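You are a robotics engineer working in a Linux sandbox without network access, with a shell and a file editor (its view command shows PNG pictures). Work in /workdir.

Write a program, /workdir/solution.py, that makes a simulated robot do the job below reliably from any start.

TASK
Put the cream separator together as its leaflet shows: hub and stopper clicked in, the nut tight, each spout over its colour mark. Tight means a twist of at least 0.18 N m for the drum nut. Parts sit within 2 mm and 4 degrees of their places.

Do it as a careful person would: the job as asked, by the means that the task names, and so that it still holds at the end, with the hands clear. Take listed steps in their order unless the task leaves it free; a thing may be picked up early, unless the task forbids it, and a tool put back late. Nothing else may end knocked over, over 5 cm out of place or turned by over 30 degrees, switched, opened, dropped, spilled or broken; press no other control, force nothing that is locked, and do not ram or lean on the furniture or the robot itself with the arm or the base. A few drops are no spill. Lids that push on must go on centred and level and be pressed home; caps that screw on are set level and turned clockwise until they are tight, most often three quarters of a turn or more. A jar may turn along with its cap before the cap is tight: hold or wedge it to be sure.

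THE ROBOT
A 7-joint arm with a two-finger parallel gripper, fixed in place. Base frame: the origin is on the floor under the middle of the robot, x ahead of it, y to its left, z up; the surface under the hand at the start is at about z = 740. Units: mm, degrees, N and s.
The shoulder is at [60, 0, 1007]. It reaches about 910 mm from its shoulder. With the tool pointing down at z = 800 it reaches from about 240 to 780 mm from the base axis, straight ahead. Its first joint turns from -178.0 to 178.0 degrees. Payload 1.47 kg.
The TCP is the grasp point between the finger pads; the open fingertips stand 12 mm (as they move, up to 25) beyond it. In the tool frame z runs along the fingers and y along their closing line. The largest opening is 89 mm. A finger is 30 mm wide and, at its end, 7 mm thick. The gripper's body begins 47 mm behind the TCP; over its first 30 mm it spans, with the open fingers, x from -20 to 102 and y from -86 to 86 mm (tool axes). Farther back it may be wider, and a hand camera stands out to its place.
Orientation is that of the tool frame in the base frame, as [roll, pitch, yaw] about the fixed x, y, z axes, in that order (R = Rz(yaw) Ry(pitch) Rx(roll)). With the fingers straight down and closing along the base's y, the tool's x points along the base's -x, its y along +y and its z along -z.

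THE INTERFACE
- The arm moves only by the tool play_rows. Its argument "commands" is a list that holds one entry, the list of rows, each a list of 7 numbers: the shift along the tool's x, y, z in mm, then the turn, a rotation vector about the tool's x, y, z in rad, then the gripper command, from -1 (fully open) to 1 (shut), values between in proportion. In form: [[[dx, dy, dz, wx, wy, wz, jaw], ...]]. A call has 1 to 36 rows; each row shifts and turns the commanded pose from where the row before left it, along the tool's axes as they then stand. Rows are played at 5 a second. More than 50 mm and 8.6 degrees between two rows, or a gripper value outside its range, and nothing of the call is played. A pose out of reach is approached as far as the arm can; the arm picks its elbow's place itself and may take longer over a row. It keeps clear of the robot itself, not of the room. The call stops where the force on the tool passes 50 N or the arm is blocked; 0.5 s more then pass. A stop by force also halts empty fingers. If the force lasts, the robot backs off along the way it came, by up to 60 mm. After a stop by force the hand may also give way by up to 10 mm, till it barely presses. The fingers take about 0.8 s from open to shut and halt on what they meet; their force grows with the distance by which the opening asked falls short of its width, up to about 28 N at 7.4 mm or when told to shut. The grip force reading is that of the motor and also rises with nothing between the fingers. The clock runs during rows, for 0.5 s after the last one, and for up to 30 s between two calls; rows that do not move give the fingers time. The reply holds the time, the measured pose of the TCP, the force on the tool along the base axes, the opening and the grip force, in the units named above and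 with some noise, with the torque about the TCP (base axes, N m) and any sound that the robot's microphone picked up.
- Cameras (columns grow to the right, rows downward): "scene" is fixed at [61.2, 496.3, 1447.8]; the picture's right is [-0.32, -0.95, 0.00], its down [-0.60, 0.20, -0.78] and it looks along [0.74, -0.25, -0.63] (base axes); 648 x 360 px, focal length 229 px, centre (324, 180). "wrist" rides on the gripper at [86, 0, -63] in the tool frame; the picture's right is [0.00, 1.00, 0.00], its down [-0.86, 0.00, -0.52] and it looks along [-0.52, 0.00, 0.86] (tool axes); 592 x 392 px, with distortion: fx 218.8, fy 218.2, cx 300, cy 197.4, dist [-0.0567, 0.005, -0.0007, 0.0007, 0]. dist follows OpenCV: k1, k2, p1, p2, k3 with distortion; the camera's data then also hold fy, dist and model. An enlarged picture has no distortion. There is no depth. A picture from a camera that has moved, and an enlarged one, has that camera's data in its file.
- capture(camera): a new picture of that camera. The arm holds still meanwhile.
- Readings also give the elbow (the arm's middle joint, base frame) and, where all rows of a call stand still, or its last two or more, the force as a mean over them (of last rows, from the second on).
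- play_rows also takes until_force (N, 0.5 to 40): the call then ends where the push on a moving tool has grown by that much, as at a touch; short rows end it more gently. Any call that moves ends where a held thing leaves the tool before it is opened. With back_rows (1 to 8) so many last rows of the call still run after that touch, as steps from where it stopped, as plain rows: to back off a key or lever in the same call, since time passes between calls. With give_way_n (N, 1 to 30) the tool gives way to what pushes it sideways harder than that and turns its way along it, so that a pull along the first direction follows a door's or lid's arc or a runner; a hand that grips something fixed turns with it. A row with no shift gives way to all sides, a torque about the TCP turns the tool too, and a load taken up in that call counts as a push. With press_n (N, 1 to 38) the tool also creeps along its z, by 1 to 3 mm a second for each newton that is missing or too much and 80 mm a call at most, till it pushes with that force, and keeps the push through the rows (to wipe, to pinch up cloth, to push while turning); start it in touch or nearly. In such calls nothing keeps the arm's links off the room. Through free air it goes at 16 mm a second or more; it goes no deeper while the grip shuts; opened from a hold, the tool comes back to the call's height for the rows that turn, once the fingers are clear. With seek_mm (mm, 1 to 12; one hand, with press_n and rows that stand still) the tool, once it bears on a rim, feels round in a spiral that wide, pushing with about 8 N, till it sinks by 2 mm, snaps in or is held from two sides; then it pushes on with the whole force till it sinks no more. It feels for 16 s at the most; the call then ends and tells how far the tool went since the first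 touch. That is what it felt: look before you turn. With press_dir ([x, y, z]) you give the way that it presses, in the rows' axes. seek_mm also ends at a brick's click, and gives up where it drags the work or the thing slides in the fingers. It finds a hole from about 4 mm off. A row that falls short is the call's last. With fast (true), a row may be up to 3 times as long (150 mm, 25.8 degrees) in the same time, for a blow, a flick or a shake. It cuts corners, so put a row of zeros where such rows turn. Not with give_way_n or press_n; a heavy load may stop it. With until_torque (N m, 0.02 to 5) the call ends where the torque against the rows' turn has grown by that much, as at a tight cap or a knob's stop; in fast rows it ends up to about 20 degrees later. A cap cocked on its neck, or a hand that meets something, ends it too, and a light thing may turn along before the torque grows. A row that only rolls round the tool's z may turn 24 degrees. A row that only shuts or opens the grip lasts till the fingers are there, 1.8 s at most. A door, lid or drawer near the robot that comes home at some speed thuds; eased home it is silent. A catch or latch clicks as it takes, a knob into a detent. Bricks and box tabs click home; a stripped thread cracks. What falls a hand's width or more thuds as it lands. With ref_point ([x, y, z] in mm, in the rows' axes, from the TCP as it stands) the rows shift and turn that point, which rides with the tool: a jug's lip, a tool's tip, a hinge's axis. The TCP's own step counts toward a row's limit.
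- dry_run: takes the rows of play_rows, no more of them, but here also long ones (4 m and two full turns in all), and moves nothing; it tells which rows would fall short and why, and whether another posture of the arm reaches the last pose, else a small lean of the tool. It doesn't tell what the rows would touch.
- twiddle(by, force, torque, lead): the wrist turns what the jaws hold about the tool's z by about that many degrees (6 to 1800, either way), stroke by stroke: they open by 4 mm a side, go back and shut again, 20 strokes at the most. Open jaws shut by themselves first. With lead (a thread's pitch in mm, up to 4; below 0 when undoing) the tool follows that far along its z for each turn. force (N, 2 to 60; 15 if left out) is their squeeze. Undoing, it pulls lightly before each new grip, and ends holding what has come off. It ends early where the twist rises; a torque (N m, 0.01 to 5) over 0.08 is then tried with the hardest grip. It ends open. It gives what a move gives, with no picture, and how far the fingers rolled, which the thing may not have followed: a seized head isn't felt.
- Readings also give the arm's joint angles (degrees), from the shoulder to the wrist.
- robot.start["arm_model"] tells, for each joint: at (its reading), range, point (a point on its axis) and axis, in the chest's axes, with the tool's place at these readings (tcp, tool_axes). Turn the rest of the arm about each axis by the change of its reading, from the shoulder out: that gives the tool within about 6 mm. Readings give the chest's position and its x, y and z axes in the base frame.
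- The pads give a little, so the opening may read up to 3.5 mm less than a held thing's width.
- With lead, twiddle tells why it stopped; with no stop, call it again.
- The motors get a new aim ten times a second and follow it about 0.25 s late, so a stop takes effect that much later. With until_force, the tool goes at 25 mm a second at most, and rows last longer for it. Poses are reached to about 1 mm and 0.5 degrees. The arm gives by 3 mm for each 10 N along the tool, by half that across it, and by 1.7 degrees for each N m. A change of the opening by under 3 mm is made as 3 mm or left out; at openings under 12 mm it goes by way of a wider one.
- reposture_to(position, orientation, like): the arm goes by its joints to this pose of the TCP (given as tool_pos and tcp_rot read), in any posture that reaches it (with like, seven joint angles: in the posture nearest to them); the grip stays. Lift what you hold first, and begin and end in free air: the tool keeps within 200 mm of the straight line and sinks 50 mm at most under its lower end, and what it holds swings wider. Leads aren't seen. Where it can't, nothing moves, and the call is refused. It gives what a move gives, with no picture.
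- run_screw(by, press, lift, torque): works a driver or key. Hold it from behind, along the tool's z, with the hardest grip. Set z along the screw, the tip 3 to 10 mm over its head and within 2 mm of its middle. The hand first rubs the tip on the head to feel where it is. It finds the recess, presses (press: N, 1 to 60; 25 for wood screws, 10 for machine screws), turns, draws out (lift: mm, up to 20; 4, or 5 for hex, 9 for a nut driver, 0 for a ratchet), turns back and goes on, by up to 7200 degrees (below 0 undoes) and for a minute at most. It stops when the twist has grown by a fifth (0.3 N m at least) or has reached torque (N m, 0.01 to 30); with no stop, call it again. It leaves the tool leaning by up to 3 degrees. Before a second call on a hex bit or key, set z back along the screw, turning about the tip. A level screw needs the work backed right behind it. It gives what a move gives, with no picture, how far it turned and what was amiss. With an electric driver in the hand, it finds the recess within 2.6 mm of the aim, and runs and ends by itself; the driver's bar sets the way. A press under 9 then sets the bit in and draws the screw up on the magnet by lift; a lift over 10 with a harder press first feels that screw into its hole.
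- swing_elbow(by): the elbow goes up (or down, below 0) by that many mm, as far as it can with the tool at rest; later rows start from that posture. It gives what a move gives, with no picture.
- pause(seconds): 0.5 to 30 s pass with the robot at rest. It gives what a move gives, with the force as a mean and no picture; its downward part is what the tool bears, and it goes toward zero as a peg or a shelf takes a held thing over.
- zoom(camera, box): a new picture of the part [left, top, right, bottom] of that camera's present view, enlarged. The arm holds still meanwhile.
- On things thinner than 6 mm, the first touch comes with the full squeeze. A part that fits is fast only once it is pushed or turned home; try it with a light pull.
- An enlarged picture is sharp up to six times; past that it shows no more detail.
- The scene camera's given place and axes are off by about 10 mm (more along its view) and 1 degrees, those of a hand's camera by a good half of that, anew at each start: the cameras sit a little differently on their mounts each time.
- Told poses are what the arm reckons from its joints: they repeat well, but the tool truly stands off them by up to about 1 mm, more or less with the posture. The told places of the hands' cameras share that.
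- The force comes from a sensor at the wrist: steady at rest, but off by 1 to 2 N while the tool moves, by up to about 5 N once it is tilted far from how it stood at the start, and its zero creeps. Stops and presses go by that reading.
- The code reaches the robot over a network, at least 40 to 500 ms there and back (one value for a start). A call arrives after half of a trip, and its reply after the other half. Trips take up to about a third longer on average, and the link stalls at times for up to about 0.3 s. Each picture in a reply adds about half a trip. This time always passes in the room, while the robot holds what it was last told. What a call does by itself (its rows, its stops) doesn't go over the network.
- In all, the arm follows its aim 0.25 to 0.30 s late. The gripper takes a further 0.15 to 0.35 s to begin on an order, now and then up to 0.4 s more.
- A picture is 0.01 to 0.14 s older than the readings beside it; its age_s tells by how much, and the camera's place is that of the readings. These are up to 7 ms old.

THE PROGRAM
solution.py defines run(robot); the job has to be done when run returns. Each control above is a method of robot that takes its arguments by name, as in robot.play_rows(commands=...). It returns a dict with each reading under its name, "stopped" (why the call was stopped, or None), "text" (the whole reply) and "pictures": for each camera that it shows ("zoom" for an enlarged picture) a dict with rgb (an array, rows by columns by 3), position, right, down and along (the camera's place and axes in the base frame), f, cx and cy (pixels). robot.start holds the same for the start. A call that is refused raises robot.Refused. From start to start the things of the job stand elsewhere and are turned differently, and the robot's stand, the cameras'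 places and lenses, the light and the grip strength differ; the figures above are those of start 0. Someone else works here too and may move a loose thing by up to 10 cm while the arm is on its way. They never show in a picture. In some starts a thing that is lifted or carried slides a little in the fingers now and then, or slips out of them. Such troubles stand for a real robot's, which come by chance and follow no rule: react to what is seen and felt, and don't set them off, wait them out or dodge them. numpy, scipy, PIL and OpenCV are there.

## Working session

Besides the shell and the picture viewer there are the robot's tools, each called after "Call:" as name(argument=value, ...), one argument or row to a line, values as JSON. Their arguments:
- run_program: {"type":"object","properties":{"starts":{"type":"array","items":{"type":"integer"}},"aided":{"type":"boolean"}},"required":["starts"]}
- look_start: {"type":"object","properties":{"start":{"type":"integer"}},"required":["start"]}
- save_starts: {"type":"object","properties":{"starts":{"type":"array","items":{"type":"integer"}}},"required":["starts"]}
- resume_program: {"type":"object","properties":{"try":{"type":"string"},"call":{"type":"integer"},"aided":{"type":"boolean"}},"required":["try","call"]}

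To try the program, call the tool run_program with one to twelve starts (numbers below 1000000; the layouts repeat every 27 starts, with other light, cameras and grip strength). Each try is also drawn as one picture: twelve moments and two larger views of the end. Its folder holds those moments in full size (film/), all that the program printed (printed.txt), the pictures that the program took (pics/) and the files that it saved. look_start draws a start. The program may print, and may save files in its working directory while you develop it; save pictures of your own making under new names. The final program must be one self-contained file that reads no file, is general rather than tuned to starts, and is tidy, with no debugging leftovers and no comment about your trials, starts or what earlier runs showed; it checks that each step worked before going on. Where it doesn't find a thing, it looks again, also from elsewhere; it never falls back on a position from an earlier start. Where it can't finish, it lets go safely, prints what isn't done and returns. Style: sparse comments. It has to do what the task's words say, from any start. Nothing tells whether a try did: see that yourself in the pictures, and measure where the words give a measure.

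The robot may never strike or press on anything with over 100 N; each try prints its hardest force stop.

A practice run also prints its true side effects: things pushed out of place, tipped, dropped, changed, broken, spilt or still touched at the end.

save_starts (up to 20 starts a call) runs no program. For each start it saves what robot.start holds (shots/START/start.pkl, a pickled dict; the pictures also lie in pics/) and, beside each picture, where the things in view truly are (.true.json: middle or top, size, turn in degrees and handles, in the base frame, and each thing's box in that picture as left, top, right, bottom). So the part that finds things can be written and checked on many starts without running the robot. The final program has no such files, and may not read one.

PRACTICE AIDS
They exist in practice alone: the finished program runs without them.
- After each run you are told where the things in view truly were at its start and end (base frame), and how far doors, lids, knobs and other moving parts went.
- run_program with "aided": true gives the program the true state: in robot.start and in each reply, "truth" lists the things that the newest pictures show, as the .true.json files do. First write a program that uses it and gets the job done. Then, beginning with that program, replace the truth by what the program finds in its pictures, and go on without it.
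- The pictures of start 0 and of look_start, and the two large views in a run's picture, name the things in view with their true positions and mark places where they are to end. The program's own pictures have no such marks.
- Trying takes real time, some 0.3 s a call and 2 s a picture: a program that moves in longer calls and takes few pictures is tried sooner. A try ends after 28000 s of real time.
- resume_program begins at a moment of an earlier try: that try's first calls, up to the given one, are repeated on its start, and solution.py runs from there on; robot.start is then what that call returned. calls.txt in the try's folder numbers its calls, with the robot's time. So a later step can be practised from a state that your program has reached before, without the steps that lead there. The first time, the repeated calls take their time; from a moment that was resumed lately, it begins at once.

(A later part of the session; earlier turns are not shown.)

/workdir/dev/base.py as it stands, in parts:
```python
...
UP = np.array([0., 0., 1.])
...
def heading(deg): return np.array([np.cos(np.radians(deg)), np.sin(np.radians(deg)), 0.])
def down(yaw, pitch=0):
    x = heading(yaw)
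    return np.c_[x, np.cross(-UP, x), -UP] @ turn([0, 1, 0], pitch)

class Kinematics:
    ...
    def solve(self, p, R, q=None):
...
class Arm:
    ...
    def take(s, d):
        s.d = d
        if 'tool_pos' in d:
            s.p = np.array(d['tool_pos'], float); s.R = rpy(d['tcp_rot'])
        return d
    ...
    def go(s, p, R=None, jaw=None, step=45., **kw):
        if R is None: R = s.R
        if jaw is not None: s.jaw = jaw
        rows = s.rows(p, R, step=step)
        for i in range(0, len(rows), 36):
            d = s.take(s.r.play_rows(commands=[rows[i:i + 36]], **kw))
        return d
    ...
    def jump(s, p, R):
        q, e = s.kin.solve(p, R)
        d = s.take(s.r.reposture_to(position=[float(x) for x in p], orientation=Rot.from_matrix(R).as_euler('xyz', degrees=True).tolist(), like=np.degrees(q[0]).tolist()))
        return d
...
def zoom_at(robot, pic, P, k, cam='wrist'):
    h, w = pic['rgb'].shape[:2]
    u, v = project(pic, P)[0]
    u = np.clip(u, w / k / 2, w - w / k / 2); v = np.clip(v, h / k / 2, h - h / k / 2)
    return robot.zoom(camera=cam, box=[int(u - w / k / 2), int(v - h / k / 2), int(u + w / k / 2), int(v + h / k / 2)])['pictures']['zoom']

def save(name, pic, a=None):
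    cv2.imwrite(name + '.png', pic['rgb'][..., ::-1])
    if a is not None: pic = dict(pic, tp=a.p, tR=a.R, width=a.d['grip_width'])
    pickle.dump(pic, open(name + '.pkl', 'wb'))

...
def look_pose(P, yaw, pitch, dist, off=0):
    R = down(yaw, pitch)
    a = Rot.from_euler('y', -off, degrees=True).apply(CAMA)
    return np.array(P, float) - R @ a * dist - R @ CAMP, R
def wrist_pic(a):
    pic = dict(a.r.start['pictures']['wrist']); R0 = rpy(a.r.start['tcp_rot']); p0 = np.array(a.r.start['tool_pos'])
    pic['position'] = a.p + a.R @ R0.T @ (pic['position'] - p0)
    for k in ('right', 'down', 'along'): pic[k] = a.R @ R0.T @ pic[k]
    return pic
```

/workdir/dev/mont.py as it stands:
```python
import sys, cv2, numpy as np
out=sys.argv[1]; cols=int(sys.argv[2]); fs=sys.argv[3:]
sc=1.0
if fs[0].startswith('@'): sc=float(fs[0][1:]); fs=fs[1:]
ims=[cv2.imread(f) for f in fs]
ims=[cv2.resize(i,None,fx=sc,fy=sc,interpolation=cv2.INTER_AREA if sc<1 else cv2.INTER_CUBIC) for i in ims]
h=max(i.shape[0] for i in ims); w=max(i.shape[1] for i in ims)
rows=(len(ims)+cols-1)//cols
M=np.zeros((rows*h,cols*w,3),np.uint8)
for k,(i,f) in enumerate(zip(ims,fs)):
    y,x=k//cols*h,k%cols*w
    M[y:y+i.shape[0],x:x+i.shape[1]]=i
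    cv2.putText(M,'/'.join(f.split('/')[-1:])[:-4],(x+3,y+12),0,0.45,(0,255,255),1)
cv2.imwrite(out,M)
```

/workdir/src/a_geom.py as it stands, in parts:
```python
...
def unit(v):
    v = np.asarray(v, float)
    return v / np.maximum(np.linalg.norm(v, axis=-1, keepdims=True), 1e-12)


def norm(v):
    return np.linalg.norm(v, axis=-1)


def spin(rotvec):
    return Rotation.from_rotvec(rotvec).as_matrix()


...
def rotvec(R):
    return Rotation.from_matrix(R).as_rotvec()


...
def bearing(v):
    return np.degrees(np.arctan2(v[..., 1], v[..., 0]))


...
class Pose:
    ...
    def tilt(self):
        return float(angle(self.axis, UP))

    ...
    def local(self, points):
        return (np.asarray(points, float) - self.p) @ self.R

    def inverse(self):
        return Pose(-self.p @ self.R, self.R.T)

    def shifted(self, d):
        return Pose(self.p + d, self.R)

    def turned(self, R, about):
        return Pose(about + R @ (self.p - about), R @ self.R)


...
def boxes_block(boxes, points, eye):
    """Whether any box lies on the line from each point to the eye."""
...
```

View /tmp/m.png

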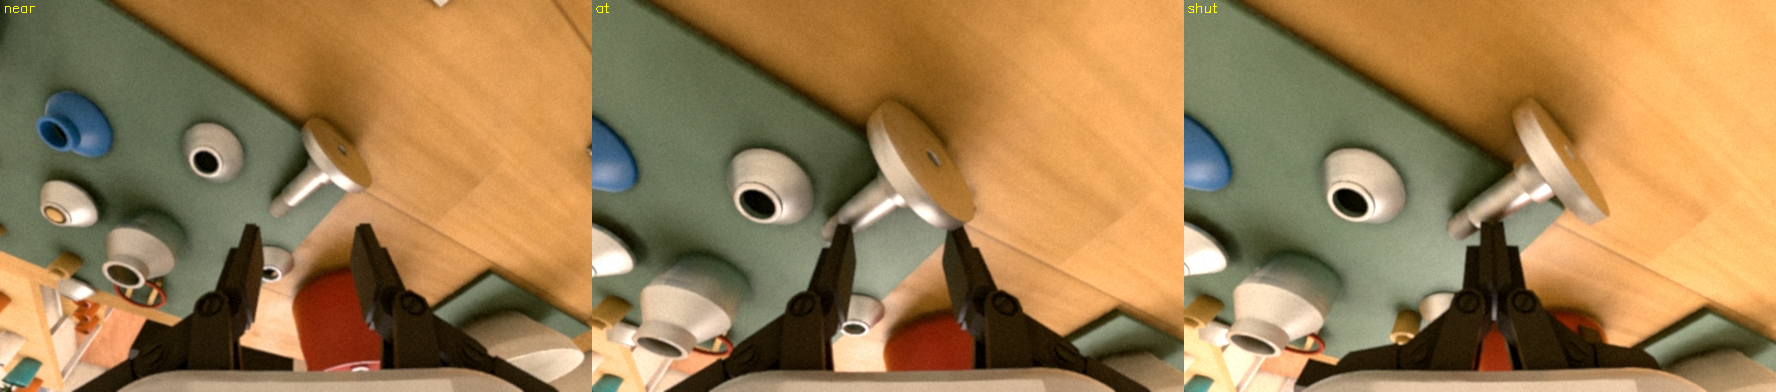

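```bash
cd /workdir
cat dev/base.py > solution.py; cat >> solution.py <<'E'
def run(robot):
    t0=time.time()
    a = Arm(robot)
    sc = robot.start['pictures']['scene']
    azs=[-45,-12,21,54,87]
    if a.p[1]>0: azs=azs[::-1]
    T={}
    for az in azs:
        a.jump(np.array([60,0,1030])+430*heading(az), down(az,31))
        d=robot.zoom(camera='wrist', box=[0,0,592,392]); save('sv%+03d'%az, d['pictures']['zoom'], a)
        for t in d['truth']: T[(t['name'],tuple(t['centre']))]=t
    pickle.dump(list(T.values()), open('truth.pkl','wb'))
    H=np.array([t['centre'] for t in T.values() if 'housing' in t['name']][0]); az=np.degrees(np.arctan2(H[1],H[0]-60))
    for i,y in enumerate((-135,-45,45,135)):
        p,R=look_pose(H+[0,0,20], az+y, 0, 250, 0)
        a.jump(p,R); a.go(p,R)
        save('hou%d'%i, zoom_at(robot, wrist_pic(a), H+[0,0,10], 2.2), a)
    if abs(sc['position'][0]-400.8)<.2:
        a.jump([400,0,1050], down(0))
        a.jump([400,0,1050], down(-90,-80)); save('sc', robot.zoom(camera='wrist', box=[0,0,592,392])['pictures']['zoom'])
    print(time.time()-t0, len(T))
E
```

```text
(no output)
```

Call:
run_program(
  starts=[4,7,9],
  aided=true,
)

```text
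start 4: the program ran to its end; ended at 34 s after 25 calls; force stops 0; side effects: none; picture: runs/012_start4/film.png
truly, at the start (base frame, mm): separator housing middle [540.0, 23.0, 790.0], turned -87.0 degrees; rubber gasket middle [435.0, 253.0, 760.0], turned -91.0 degrees; cone disc middle [530.0, 472.0, 756.0], turned 69.0 degrees; cone disc middle [524.0, 380.0, 759.0], turned -173.0 degrees; cone disc middle [535.0, 251.0, 767.0], turned -91.0 degrees; cone disc middle [534.0, 165.0, 767.0], turned -91.0 degrees; cone disc middle [380.0, 448.0, 755.0], turned -25.0 degrees; long necked disc middle [454.0, 304.0, 762.0], turned 29.0 degrees; drum hood middle [658.0, 259.0, 777.0], turned 170.0 degrees; skim milk spout middle [527.0, -178.0, 771.0], turned 37.0 degrees; cream spout middle [467.0, -330.0, 771.0], turned -21.0 degrees; float chamber middle [683.0, 401.0, 766.0], turned 25.0 degrees; hollow float middle [715.0, -418.0, 758.0], turned -34.0 degrees; milk bowl middle [716.0, -263.0, 783.0], turned -10.0 degrees; drum hub middle [762.0, 136.0, 759.0], turned -6.0 degrees; drum nut middle [379.0, 149.0, 754.0], turned -37.0 degrees
truly, at the end (base frame, mm): separator housing middle [540.0, 23.0, 790.0], turned -87.0 degrees; rubber gasket middle [435.0, 253.0, 760.0], turned -91.0 degrees; cone disc middle [530.0, 472.0, 756.0], turned 69.0 degrees; cone disc middle [524.0, 380.0, 759.0], turned -173.0 degrees; cone disc middle [535.0, 251.0, 767.0], turned -91.0 degrees; cone disc middle [534.0, 165.0, 767.0], turned -91.0 degrees; cone disc middle [380.0, 448.0, 755.0], turned -25.0 degrees; long necked disc middle [454.0, 304.0, 762.0], turned 29.0 degrees; drum hood middle [658.0, 259.0, 777.0], turned 170.0 degrees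; skim milk spout middle [527.0, -178.0, 771.0], turned 37.0 degrees; cream spout middle [467.0, -330.0, 771.0], turned -21.0 degrees; float chamber middle [683.0, 401.0, 766.0], turned 25.0 degrees; milk bowl middle [716.0, -263.0, 783.0], turned -10.0 degrees; drum hub middle [762.0, 136.0, 759.0], turned -6.0 degrees; drum nut middle [379.0, 149.0, 754.0], turned -37.0 degrees; milk stopper middle [607.0, -419.0, 760.0], turned 157.0 degrees
26.97384762763977 16

start 7: the program ran to its end; ended at 28 s after 22 calls; force stops 0; side effects: none; picture: runs/012_start7/film.png
truly, at the start (base frame, mm): separator housing middle [314.0, 419.0, 790.0], turned -44.0 degrees; rubber gasket middle [93.0, 532.0, 760.0], turned -48.0 degrees; cone disc middle [-38.0, 692.0, 759.0], turned 78.0 degrees; cone disc middle [108.0, 662.0, 767.0], turned -48.0 degrees; cone disc middle [166.0, 599.0, 767.0], turned -48.0 degrees; cone disc middle [224.0, 535.0, 767.0], turned -48.0 degrees; cone disc middle [58.0, 487.0, 758.0], turned -5.0 degrees; long necked disc middle [35.0, 595.0, 770.0], turned -48.0 degrees; drum hood middle [239.0, 682.0, 777.0], turned -48.0 degrees; skim milk spout middle [392.0, 235.0, 771.0], turned -44.0 degrees; cream spout middle [539.0, 80.0, 771.0], turned -134.0 degrees; float chamber middle [190.0, 792.0, 766.0], turned 123.0 degrees; hollow float middle [716.0, 281.0, 756.0], turned -124.0 degrees; milk bowl middle [603.0, 399.0, 782.0], turned -54.0 degrees; drum hub middle [308.0, 645.0, 770.0], turned 168.0 degrees; drum nut middle [138.0, 394.0, 751.0], turned 55.0 degrees
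truly, at the end (base frame, mm): separator housing middle [314.0, 419.0, 790.0], turned -44.0 degrees; rubber gasket middle [93.0, 532.0, 760.0], turned -48.0 degrees; cone disc middle [-38.0, 692.0, 759.0], turned 78.0 degrees; cone disc middle [108.0, 662.0, 767.0], turned -48.0 degrees; cone disc middle [166.0, 599.0, 767.0], turned -48.0 degrees; cone disc middle [224.0, 535.0, 767.0], turned -48.0 degrees; cone disc middle [58.0, 487.0, 758.0], turned -5.0 degrees; long necked disc middle [35.0, 595.0, 770.0], turned -48.0 degrees; drum hood middle [239.0, 682.0, 777.0], turned -48.0 degrees; skim milk spout middle [392.0, 235.0, 771.0], turned -44.0 degrees; cream spout middle [539.0, 80.0, 771.0], turned -134.0 degrees; float chamber middle [190.0, 792.0, 766.0], turned 123.0 degrees; hollow float middle [716.0, 281.0, 756.0], turned -124.0 degrees; milk bowl middle [603.0, 399.0, 782.0], turned -54.0 degrees; drum hub middle [308.0, 645.0, 770.0], turned 168.0 degrees; drum nut middle [138.0, 394.0, 751.0], turned 55.0 degrees
22.56947159767151 16

start 9: the program ran to its end; ended at 28 s after 22 calls; force stops 0; side effects: none; picture: runs/012_start9/film.png
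truly, at the start (base frame, mm): separator housing middle [371.0, 393.0, 790.0], turned -45.0 degrees; rubber gasket middle [134.0, 483.0, 760.0], turned -45.0 degrees; cone disc middle [189.0, 691.0, 759.0], turned 47.0 degrees; cone disc middle [143.0, 614.0, 767.0], turned -45.0 degrees; cone disc middle [203.0, 553.0, 767.0], turned -45.0 degrees; cone disc middle [265.0, 455.0, 759.0], turned -125.0 degrees; cone disc middle [20.0, 646.0, 759.0], turned -132.0 degrees; long necked disc middle [86.0, 449.0, 760.0], turned -149.0 degrees; drum hood middle [302.0, 693.0, 777.0], turned 118.0 degrees; skim milk spout middle [464.0, 177.0, 771.0], turned 97.0 degrees; cream spout middle [568.0, 51.0, 771.0], turned 39.0 degrees; float chamber middle [163.0, 825.0, 762.0], turned 36.0 degrees; hollow float middle [792.0, 169.0, 756.0], turned 24.0 degrees; milk bowl middle [591.0, 261.0, 783.0], turned -41.0 degrees; drum hub middle [384.0, 641.0, 764.0], turned 64.0 degrees; drum nut middle [181.0, 397.0, 756.0], turned 75.0 degrees
truly, at the end (base frame, mm): separator housing middle [371.0, 393.0, 790.0], turned -45.0 degrees; rubber gasket middle [134.0, 483.0, 760.0], turned -45.0 degrees; cone disc middle [189.0, 691.0, 759.0], turned 47.0 degrees; cone disc middle [143.0, 614.0, 767.0], turned -45.0 degrees; cone disc middle [203.0, 553.0, 767.0], turned -45.0 degrees; cone disc middle [265.0, 455.0, 759.0], turned -125.0 degrees; cone disc middle [20.0, 646.0, 759.0], turned -132.0 degrees; long necked disc middle [86.0, 449.0, 760.0], turned -149.0 degrees; drum hood middle [302.0, 693.0, 777.0], turned 118.0 degrees; skim milk spout middle [464.0, 177.0, 771.0], turned 97.0 degrees; cream spout middle [568.0, 51.0, 771.0], turned 39.0 degrees; float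 chamber middle [163.0, 825.0, 762.0], turned 36.0 degrees; hollow float middle [792.0, 169.0, 756.0], turned 24.0 degrees; milk bowl middle [591.0, 261.0, 783.0], turned -41.0 degrees; drum hub middle [384.0, 641.0, 764.0], turned 64.0 degrees; drum nut middle [181.0, 397.0, 756.0], turned 75.0 degrees
22.946200132369995 16
```

```bash
cd /workdir; ls runs; python3 dev/mont.py /tmp/m.png 3 runs/*_start4/{sv*,sc,hou[012]}.png
```

```text
002_start1
004_start0
005_start0
006_start0
007_start0
008_start2
009_start2
010_start2
011_start2
012_start4
012_start7
012_start9
```

View /tmp/m.png

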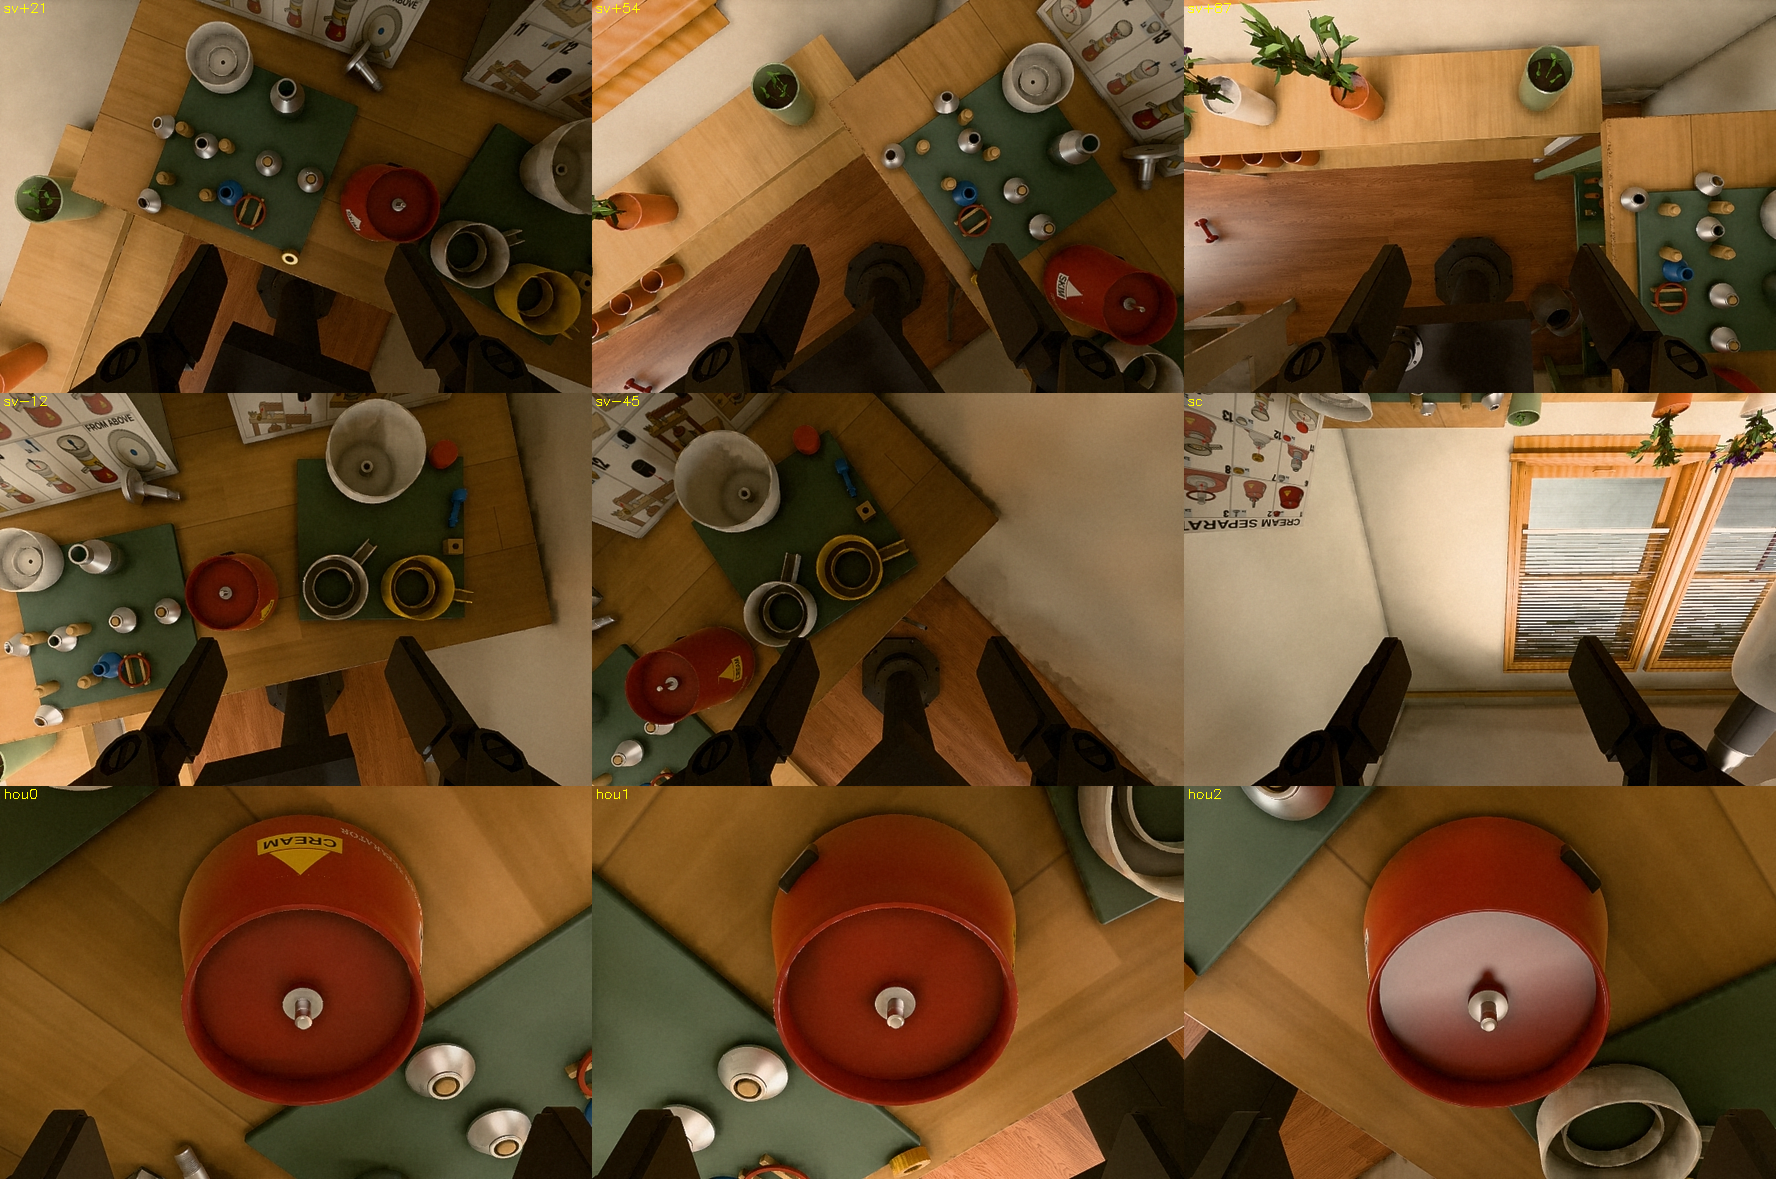

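```bash
cd /workdir
cat > src/b_shapes.py <<'E'

# ---------------------------------------------------------------- shapes of the parts

class Shape:
    """A body of revolution, given by its section (radius, height), counter-clockwise."""

    def __init__(self, name, colour, section, lines=()):
        self.name, self.colour = name, colour
        self.a = np.array(section, float)
        self.b = np.roll(self.a, -1, 0)
        self.normal = unit((self.b - self.a)[:, ::-1] * [1, -1])
        self.radius, self.height = self.a.max(0)
        self.middle = np.array([0, 0, self.height / 2])
        self.extent = np.hypot(self.radius, self.height / 2)
        self.lines = np.array(lines, float).reshape(-1, 2, 3)
        self.step = np.clip(self.radius / 9, 2, 5)
        self._make_creases()
        self.skin, self.skin_normal = self._make_skin(self.step * 1.6)
        self.cloud = self._make_cloud()

    def _make_creases(self):
        before = np.roll(self.normal, 1, 0)
        rows = []
        for (r, z), m, n in zip(self.a, before, self.normal):
            bend = np.degrees(np.arctan2(m[0] * n[1] - m[1] * n[0], m @ n))
            if r > 0 and abs(bend) > 12:
                count = int(max(16, 2 * np.pi * r / self.step))
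                rows += [(r, z, 360 * i / count, *m, *n, bend) for i in range(count)]
        rows = np.array(rows)
        out = heading(rows[:, 2])
        self.crease = out * rows[:, :1] + UP * rows[:, 1:2]
        self.tangent = np.cross(UP, out)
        self.faces = [out * rows[:, i:i + 1] + UP * rows[:, i + 1:i + 2] for i in (3, 5)]
        self.bend = rows[:, 7]

    def _make_skin(self, step):
        points, normals = [], []
        for a, b, n in zip(self.a, self.b, self.normal):
            count = int(norm(b - a) / step + .7)
            for r, z in a + (b - a) * ((np.arange(count) + .5) / max(count, 1))[:, None]:
                if r > 0:
                    out = heading(np.linspace(0, 360, int(2 * np.pi * r / step) + 3)[1:])
                    points.append(out * r + UP * z)
                    normals.append(out * n[0] + UP * n[1])
        return np.vstack(points), np.vstack(normals)

    def _make_cloud(self):
        points = np.vstack([self.crease[self.bend > 0], self.skin, self._line_points()[0]])
        return points[np.unique(np.round(points / (1.5 * self.step)), axis=0, return_index=True)[1]]

    def _line_points(self):
        t = np.linspace(.04, .96, 16)[:, None, None]
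        a, b = self.lines[:, 0], self.lines[:, 1]
        return (a + (b - a) * t).reshape(-1, 3), np.tile(unit(b - a), (len(t), 1))

    def blocks(self, points, eye):
        """Whether the body lies between each point and the eye (both in its own frame)."""
        d = eye - points
        nr, nz = self.normal.T
        gap = np.sum(self.normal * self.a, 1) - nz * points[:, 2:]
        slope = nz * d[:, 2:]
        A = nr ** 2 * np.sum(d[:, :2] ** 2, 1)[:, None] - slope ** 2
        B = nr ** 2 * np.sum(d[:, :2] * points[:, :2], 1)[:, None] + gap * slope
        C = nr ** 2 * np.sum(points[:, :2] ** 2, 1)[:, None] - gap ** 2
        root = np.sqrt(np.maximum(B * B - A * C, 0))
        t = (np.stack([root, -root]) - B) / np.where(np.abs(A) < 1e-9, 1e-9, A)
        r = np.hypot(points[:, :1] + t * d[:, :1], points[:, 1:2] + t * d[:, 1:2]) - self.a[:, 0]
        z = points[:, 2:] + t * d[:, 2:] - self.a[:, 1]
        along = z * nr - r * nz
        on = (np.abs(r * nr + z * nz) < .01) & (along >= 0) & (along <= norm(self.b - self.a))
        return (on & (t > 0) & (t < 1)).any((0, 2))

    def edges(self, eye):
        """Points, directions and weights of the edges that show from the eye."""
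        front = [np.sum(f * (eye - self.crease), 1) > 0 for f in self.faces]
        outline = (front[0] != front[1]) & (self.bend > 0)
        keep = outline | (front[0] & front[1] & (np.abs(self.bend) > 30))
        inner = np.where(self.bend > 0, .5, .2) * np.minimum(np.abs(self.bend) / 90, 1) ** 2
        points, tangents = [self.crease[keep]], [self.tangent[keep]]
        lifts, weights = [unit(self.faces[0] + self.faces[1])[keep]], [np.where(outline, 1, inner)[keep]]
        for a, b, n in zip(self.a, self.b, self.normal):
            count = int(norm(b - a) / self.step + .3)
            cosine = n @ (a - [0, eye[2]]) / max(n[0] * np.hypot(eye[0], eye[1]), 1e-9)
            if count and n[0] > .05 and abs(cosine) < 1:
                rz = a + (b - a) * ((np.arange(count) + .5) / count)[:, None]
                for side in (-1, 1):
                    out = heading(bearing(eye) + side * np.degrees(np.arccos(cosine)))
                    points.append(out * rz[:, :1] + UP * rz[:, 1:])
                    tangents.append(np.tile(UP * n[0] - out * n[1], (count, 1)))
                    lifts.append(np.tile(out * n[0] + UP * n[1], (count, 1)))
                    weights.append(np.ones(count))
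        p, t = self._line_points()
        points, tangents = np.vstack(points + [p]), np.vstack(tangents + [t])
        weights = np.concatenate(weights + [np.ones(len(p))])
        keep = ~self.blocks(points + .2 * np.vstack(lifts + [0 * p]), eye)
        return points[keep], tangents[keep], weights[keep]

    def surface(self, eye):
        points = (self.skin + .2 * self.skin_normal)[np.sum(self.skin_normal * unit(eye - self.skin), 1) > .3]
        points = points[::len(points) // 120 + 1]
        return points[~self.blocks(points, eye)]

    def lowest(self, R):
        """Height of the lowest point over the body's origin, for an orientation."""
        return np.min(self.a[:, 1] * R[2, 2] - self.a[:, 0] * np.sqrt(max(1 - R[2, 2] ** 2, 0)))


SPIGOT = [(47.5, 0), (50.5, 0), (53, 2.5), (53, 6), (57.5, 6)]
SPOUT = [(33, 6), (47.5, 6)] + SPIGOT + [(57.5, 42), (54.5, 42), (54.5, 9), (36, 9), (36, 20), (33, 20)]
CHUTE = [[(58, y, 22), (112, y, 15)] for y in (-11, 11)]

HOUSING = Shape('housing', 'red', [
    (0, 0), (76, 0), (76, 6), (57.5, 86), (57.5, 100), (54.5, 100), (54.5, 80), (10, 80), (10, 86),
    (4, 86), (4, 99), (3, 100), (0, 100)])
HUB = Shape('hub', 'steel', [
    (4.2, 16), (4.2, 1), (5, 0), (31, 0), (31, 7), (26, 7), (26, 10), (12, 10), (12, 24), (9, 24), (9, 60),
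    (8, 60), (8, 80), (0, 80), (0, 16)])
GASKET = Shape('gasket', 'red', [(27, 0), (31, 0), (31, 4), (27, 4)])
DISC = Shape('cone disc', 'steel', [
    (23.5, 0), (25, 0), (25, 2.5), (12.5, 16), (12.5, 18), (9.6, 18), (9.6, 14), (12, 14)])
NECKED = Shape('long necked disc', 'blue', [
    (23.5, 0), (25, 0), (25, 2.5), (12.5, 16), (12.5, 24), (9.6, 24), (9.6, 14), (12, 14)])
HOOD = Shape('hood', 'steel', [
    (27.5, 0), (31, 0), (31, 30), (17, 45), (17, 54), (13.5, 54), (13.5, 44), (27.5, 29)])
NUT = Shape('nut', 'yellow', [(8.2, 0), (17, 0), (17, 12), (8.2, 12)])
SKIM = Shape('skim milk spout', 'white', SPOUT, CHUTE)
CREAM = Shape('cream spout', 'yellow', SPOUT, CHUTE)
CHAMBER = Shape('float chamber', 'white', [(0, 6), (47.5, 6)] + SPIGOT + [
    (57.5, 32), (54.5, 32), (54.5, 9), (28, 9), (28, 15), (25.5, 15), (25.5, 9), (0, 9)])
FLOAT = Shape('float', 'red', [(0, 0), (22, 0), (24, 2), (24, 14), (22, 16), (0, 16)])
BOWL = Shape('milk bowl', 'white', [(0, 6), (47.5, 6)] + SPIGOT + [
    (80, 48), (80, 66), (77, 66), (77, 49), (55, 9), (11, 9), (11, 28), (6, 28), (6, 9), (0, 9)])
STOPPER = Shape('stopper', 'blue', [
    (0, 0), (4, 0), (5.5, 2), (5.5, 13), (9, 13), (9, 17), (5, 17), (5, 50), (8, 50), (11, 53), (11, 67),
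    (8, 70), (0, 70)])
PEG = Shape('peg', 'wood', [(0, 0), (12, 0), (12, 22), (7, 22), (7, 28), (0, 28)])

E
cat > src/c_vision.py <<'E'

# ---------------------------------------------------------------- pictures and edge fitting

def finger_tip(opening):
    """How far the finger tips stand beyond the TCP."""
    return np.sqrt(55. ** 2 - (opening / 2 - 9) ** 2) - 30.04


def hand_boxes(opening):
    """The gripper in the tool frame: four boxes for the fingers' ends, then the rest."""
    y, z = opening / 2, finger_tip(opening)
    pairs = [[(-15, y, z - 39), (15, y + 7, z)], [(-8, y + 7, z - 39), (8, y + 13, z - 9)],
             [(-14, y - 1, z - 58), (14, y + 19, z - 39)], [(-7, y + 19, z - 70), (7, y + 31, z - 47)],
             [(-7, y + 31, z - 105), (7, y + 43, z - 58)], [(-14, min(y, 16), -50), (14, y + 5, z - 52)]]
    boxes = []
    for low, high in pairs:
        boxes += [[low, high], [(low[0], -high[1], low[2]), (high[0], -low[1], high[2])]]
    boxes += [[(-22, -51, -90), (22, 51, -47)], [(-32, -51, -175), (32, 51, -90)],
              [(-52, -19, -115), (-22, 19, -73)], [(72, -17, -95), (112, 17, -55)],
              [(30, -8, -125), (80, 8, -85)], [(-44, -44, -290), (44, 44, -175)]]
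    return np.array(boxes, float)


def sample(image, uv):
    flat = np.asarray(uv, np.float32).reshape(-1, np.shape(uv)[-2], 2)
    out = cv2.remap(image, flat, None, cv2.INTER_LINEAR, borderMode=cv2.BORDER_REPLICATE)
    return out.reshape(np.shape(uv)[:-1] + image.shape[2:])


class Camera:
    """The wrist camera's place on the tool: as told, and the correction found for it."""

    def __init__(self, start):
        self.picture = start['pictures']['wrist']
        self.told = reported_pose(start).inverse() * picture_pose(self.picture)
        self.fix = Pose(np.zeros(3))
        self.white = np.ones(3)

    @property
    def mount(self):
        return self.told * self.fix

    def box(self, tool, points, most=6.):
        """The part of the camera's picture that holds the points."""
        pic = self.picture
        h, w = pic['rgb'].shape[:2]
        p = (tool * self.mount).local(points)
        xy = np.clip(p[:, :2] / np.maximum(p[:, 2:], 1), -1.6, 1.6)
        r = np.sum(xy ** 2, 1, keepdims=True)
        uv = xy * (1 + pic['dist'][0] * r + pic['dist'][1] * r * r) * pic['f'] + [pic['cx'], pic['cy']]
        low, high = np.clip(uv.min(0), 0, [w, h]), np.clip(uv.max(0), 0, [w, h])
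        half = np.array([w, h]) / 2 * max(1 / most, np.max((high - low) / [w, h]))
        centre = np.clip((low + high) / 2, half, [w, h] - half)
        return [int(round(x)) for x in (*(centre - half), *(centre + half))]


def reported_pose(reply):
    return Pose(reply['tool_pos'], Rotation.from_euler('xyz', reply['tcp_rot'], degrees=True).as_matrix())


def picture_pose(pic):
    axes = np.c_[pic['right'], pic['down'], pic['along']]
    return Pose(pic['position'], Rotation.from_matrix(axes).as_matrix())


class View:
    def __init__(self, pic, camera, opening, things=()):
        self.camera, self.rgb = camera, np.asarray(pic['rgb'], np.float32)
        self.told = picture_pose(pic)
        self.tool = self.told * camera.told.inverse()
        self.f, self.centre = pic['f'], np.array([pic['cx'], pic['cy']]) - .5
        self.size = np.array(self.rgb.shape[1::-1])
        self.hand = hand_boxes(opening)[:13] + np.array([-1.2, 1.2])[:, None]
        self.things = list(things)
        self.smooth = cv2.GaussianBlur(self.rgb, (0, 0), .9)
        self.grain = max(1., 2.5 * float(np.median(norm(self.smooth[:, 2:] - self.smooth[:, :-2]))) / 2)
        self.cache = {}

    @property
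    def pose(self):
        return self.told * self.camera.fix

    def project(self, points):
        p = self.pose.local(points)
        return p[..., :2] / np.maximum(p[..., 2:], 1) * self.f + self.centre

    def ray(self, uv):
        xy = (np.asarray(uv, float) - self.centre) / self.f
        return np.concatenate([xy, np.ones_like(xy[..., :1])], -1) @ self.pose.R.T

    def on_level(self, uv, z):
        d, eye = self.ray(uv), self.pose.p
        return eye + d * ((z - eye[2]) / np.minimum(d[..., 2:], -1e-3))

    def scale(self, point):
        return self.f / max(self.pose.local(point)[2], 20)

    def shows(self, points, others=()):
        uv, eye = self.project(points), self.pose.p
        seen = np.all((uv > 3) & (uv < self.size - 4), 1) & (self.pose.local(points)[:, 2] > 10)
        seen &= ~boxes_block(self.hand, self.tool.local(points), self.tool.local(eye))
        for shape, pose in (*self.things, *others):
            if seen.any():
                seen[seen] = ~shape.blocks(pose.local(points[seen]), pose.local(eye))
        return seen

    def outline(self, shape, pose, others=()):
        """The shape's visible edges: points, pixels, normals in the picture and weights."""
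        p, t, w = shape.edges(pose.local(self.pose.p))
        p, t = pose(p), t @ pose.R.T
        seen = self.shows(p, others)
        p, t, w = p[seen], t[seen], w[seen]
        uv = self.project(p)
        along = self.project(p + .1 * t) - uv
        length = np.minimum(norm(along) / (.1 * self.scale(pose(shape.middle))), 1)
        return p, uv, unit(along[:, ::-1] * [1, -1]), w * length

    def nearest_edge(self, uv, normal, reach):
        """For each pixel, the offset along its normal to the likeliest edge, and its clarity."""
        steps = np.arange(-int(reach) - 3, int(reach) + 4.)
        side = normal[:, None, ::-1] * [-1.5, 1.5]
        line = uv[:, None] + normal[:, None] * steps[:, None]
        left, middle, right = (sample(self.smooth, line + k * side) for k in (-1, 0, 1))
        mean = (left + middle + right) / 3
        across = norm(mean[:, 2:] - mean[:, :-2]) / 2
        along = norm(right - left)[:, 1:-1] / 3
        before, here, after = across[:, :-2], across[:, 1:-1], across[:, 2:]
        peak = (here >= before) & (here > after) & (here > 1.7 * along[:, 1:-1])
        offset = steps[2:-2] + .5 * (before - after) / np.minimum(before - 2 * here + after, -1e-6)
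        clarity = peak * here ** 2 / (here ** 2 + (2 * self.grain) ** 2)
        merit = clarity * here ** .3 * np.exp(-np.minimum((offset / reach) ** 2, 30))
        best = np.arange(len(uv)), merit.argmax(1)
        return np.where(peak[best], offset[best], 0), clarity[best]

    def misfit(self, shape, pose, reach, others=()):
        """Edge points, the directions in which they are measured, their errors (mm) and weights."""
        p, uv, normal, w = self.outline(shape, pose, others)
        if len(p) < 3:
            return np.zeros((0, 3)), np.zeros((0, 3)), np.zeros(0), np.zeros(0), np.zeros(0)
        camera = self.pose
        offset, clarity = self.nearest_edge(uv, normal, max(reach * self.scale(pose(shape.middle)), 1.8))
        q = camera.local(p)
        direction = np.c_[normal, -np.sum(normal * q[:, :2], 1) / q[:, 2]] @ camera.R.T
        return p, direction, offset * q[:, 2] / self.f, w, clarity


def robust(error, reach):
    return 1 / (1 + (error / (.5 * reach)) ** 2) ** 2


def fit(shape, pose, views, reach=4., slack=(30, 30, 30, 30), frame=np.eye(3), others=()):
    """Draws the pose onto the edges in the views; returns it and the share of edges found.

    `slack` is how far it is expected to move: mm along the axes of `frame`, then degrees of tilt.
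    """
    first = pose
    stiff = np.zeros((6, 6))
    stiff[:3, :3] = frame @ np.diag(1 / np.square(slack[:3])) @ frame.T
    own = np.outer(pose.axis, pose.axis)
    stiff[3:, 3:] = (np.eye(3) - own) / np.radians(slack[3]) ** 2 + own * (1 if len(shape.lines) else 1e5)
    for now in (reach, reach, .6 * reach, .4 * reach, max(.25 * reach, .6), .6):
        centre = pose(shape.middle)
        p, d, error, w, clarity = map(np.concatenate, zip(*(v.misfit(shape, pose, now, others) for v in views)))
        if len(p) < 12:
            return pose, 0.
        J = np.c_[d, np.cross(p - centre, d)]
        moved = np.r_[centre - first(shape.middle), rotvec(pose.R @ first.R.T)]
        x = np.zeros(6)
        for spread in (2, 1, .7):
            k = w * clarity * robust(error - J @ x, max(spread * now, .6)) / max(now, .8) ** 2
            x = np.linalg.solve(J.T @ (J * k[:, None]) + stiff, J.T @ (k * error) - stiff @ moved)
        pose = pose.turned(spin(x[3:]), centre).shifted(x[:3])
    near = max(.5, 1.1 / max(v.scale(centre) for v in views))
    return pose, float(np.sum(w * clarity * np.exp(-((error - J @ x) / near) ** 2 / 2)) / (w.sum() + 3))

E
cat > dev/tools.py <<'E'
import sys, pickle, glob, time
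import numpy as np, cv2
def load_src():
    g={}
    code=''.join(open(f).read() for f in sorted(glob.glob('/workdir/src/*.py')))
    open('/tmp/allsrc.py','w').write(code)
    exec(compile(code,'/tmp/allsrc.py','exec'),g); return g
G=load_src(); globals().update({k:v for k,v in G.items() if not k.startswith('__')})
def start(s): return pickle.load(open(f'/workdir/shots/{s}/start.pkl','rb'))
def overlay(view, items, k=2, crop=None):
    im=cv2.resize(np.clip(view.rgb,0,255).astype(np.uint8)[...,::-1],None,fx=k,fy=k,interpolation=cv2.INTER_CUBIC)
    al=[]
    for sh,po in items:
        p,uv,n,w=view.outline(sh,po)
        al.append(uv)
        for (u,v),ww in zip(uv,w):
            cv2.circle(im,(int(((u+.5)*k-.5)*16),int(((v+.5)*k-.5)*16)),14,(255,0,255) if ww>.55 else (255,255,0),-1,cv2.LINE_AA,4)
    if crop and len(np.vstack(al)):
        uv=np.vstack(al)*k; c=(uv.min(0)+uv.max(0))/2; h=max((uv.max(0)-uv.min(0)).max()*.6,10)
        M=np.array([[crop/2/h,0,crop/2-c[0]*crop/2/h],[0,crop/2/h,crop/2-c[1]*crop/2/h]])
        im=cv2.warpAffine(im,M,(crop,crop),flags=cv2.INTER_LINEAR)
    return im
def grid(ims,cols,out='/tmp/m.png',labels=None):
    h=max(i.shape[0] for i in ims); w=max(i.shape[1] for i in ims); rows=(len(ims)+cols-1)//cols
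    M=np.zeros((rows*h,cols*w,3),np.uint8)
    for k,i in enumerate(ims):
        y,x=k//cols*h,k%cols*w; M[y:y+i.shape[0],x:x+i.shape[1]]=i
        if labels: cv2.putText(M,str(labels[k]),(x+3,y+13),0,0.45,(0,255,255),1)
    cv2.imwrite(out,M)
E
cat > dev/v1.py <<'E'
from tools import *
from scipy.optimize import least_squares
# joint fit of camera fix, housing place and section on starts 4,7,9 and 0
sets=[(4,sorted(glob.glob('../runs/012_start4/hou?.pkl')),[540,23]),(7,sorted(glob.glob('../runs/012_start7/hou?.pkl')),[314,419]),(9,sorted(glob.glob('../runs/012_start9/hou?.pkl')),[371,393]),(0,sorted(glob.glob('../runs/007_start0/[hs]*.pkl')),[500,22])]
ims=[]
for s,fs,xy in sets:
    cam=Camera(start(s)); V=[View(pickle.load(open(f,'rb')),cam,88.8) for f in fs]
    po=Pose([*xy,740])
    for v in V[:3] if s else V[8:]:
        q,sc=fit(HOUSING,po,[v],8,(30,30,30,1)); print(s,q.p.round(1),round(sc,2))
        ims.append(overlay(v,[(HOUSING,q)],2,480))
grid(ims,4)
E
cd dev; python3 v1.py
```

```text
4 [535.7  21.3 740.5] 0.6
4 [540.1  17.9 740.4] 0.6
4 [544.2  22.1 740.7] 0.49
7 [316.3 427.7 730.1] 0.6
7 [306.5 421.6 730. ] 0.58
7 [312.5 408.3 728.5] 0.52
9 [373.6 395.3 739.1] 0.54
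9 [369.5 394.8 739.6] 0.56
9 [370.2 388.2 737.1] 0.44
0 [498.7  24.6 734. ] 0.83
0 [499.6  15.5 732.5] 0.68
0 [498.3  24.8 735.1] 0.56
```

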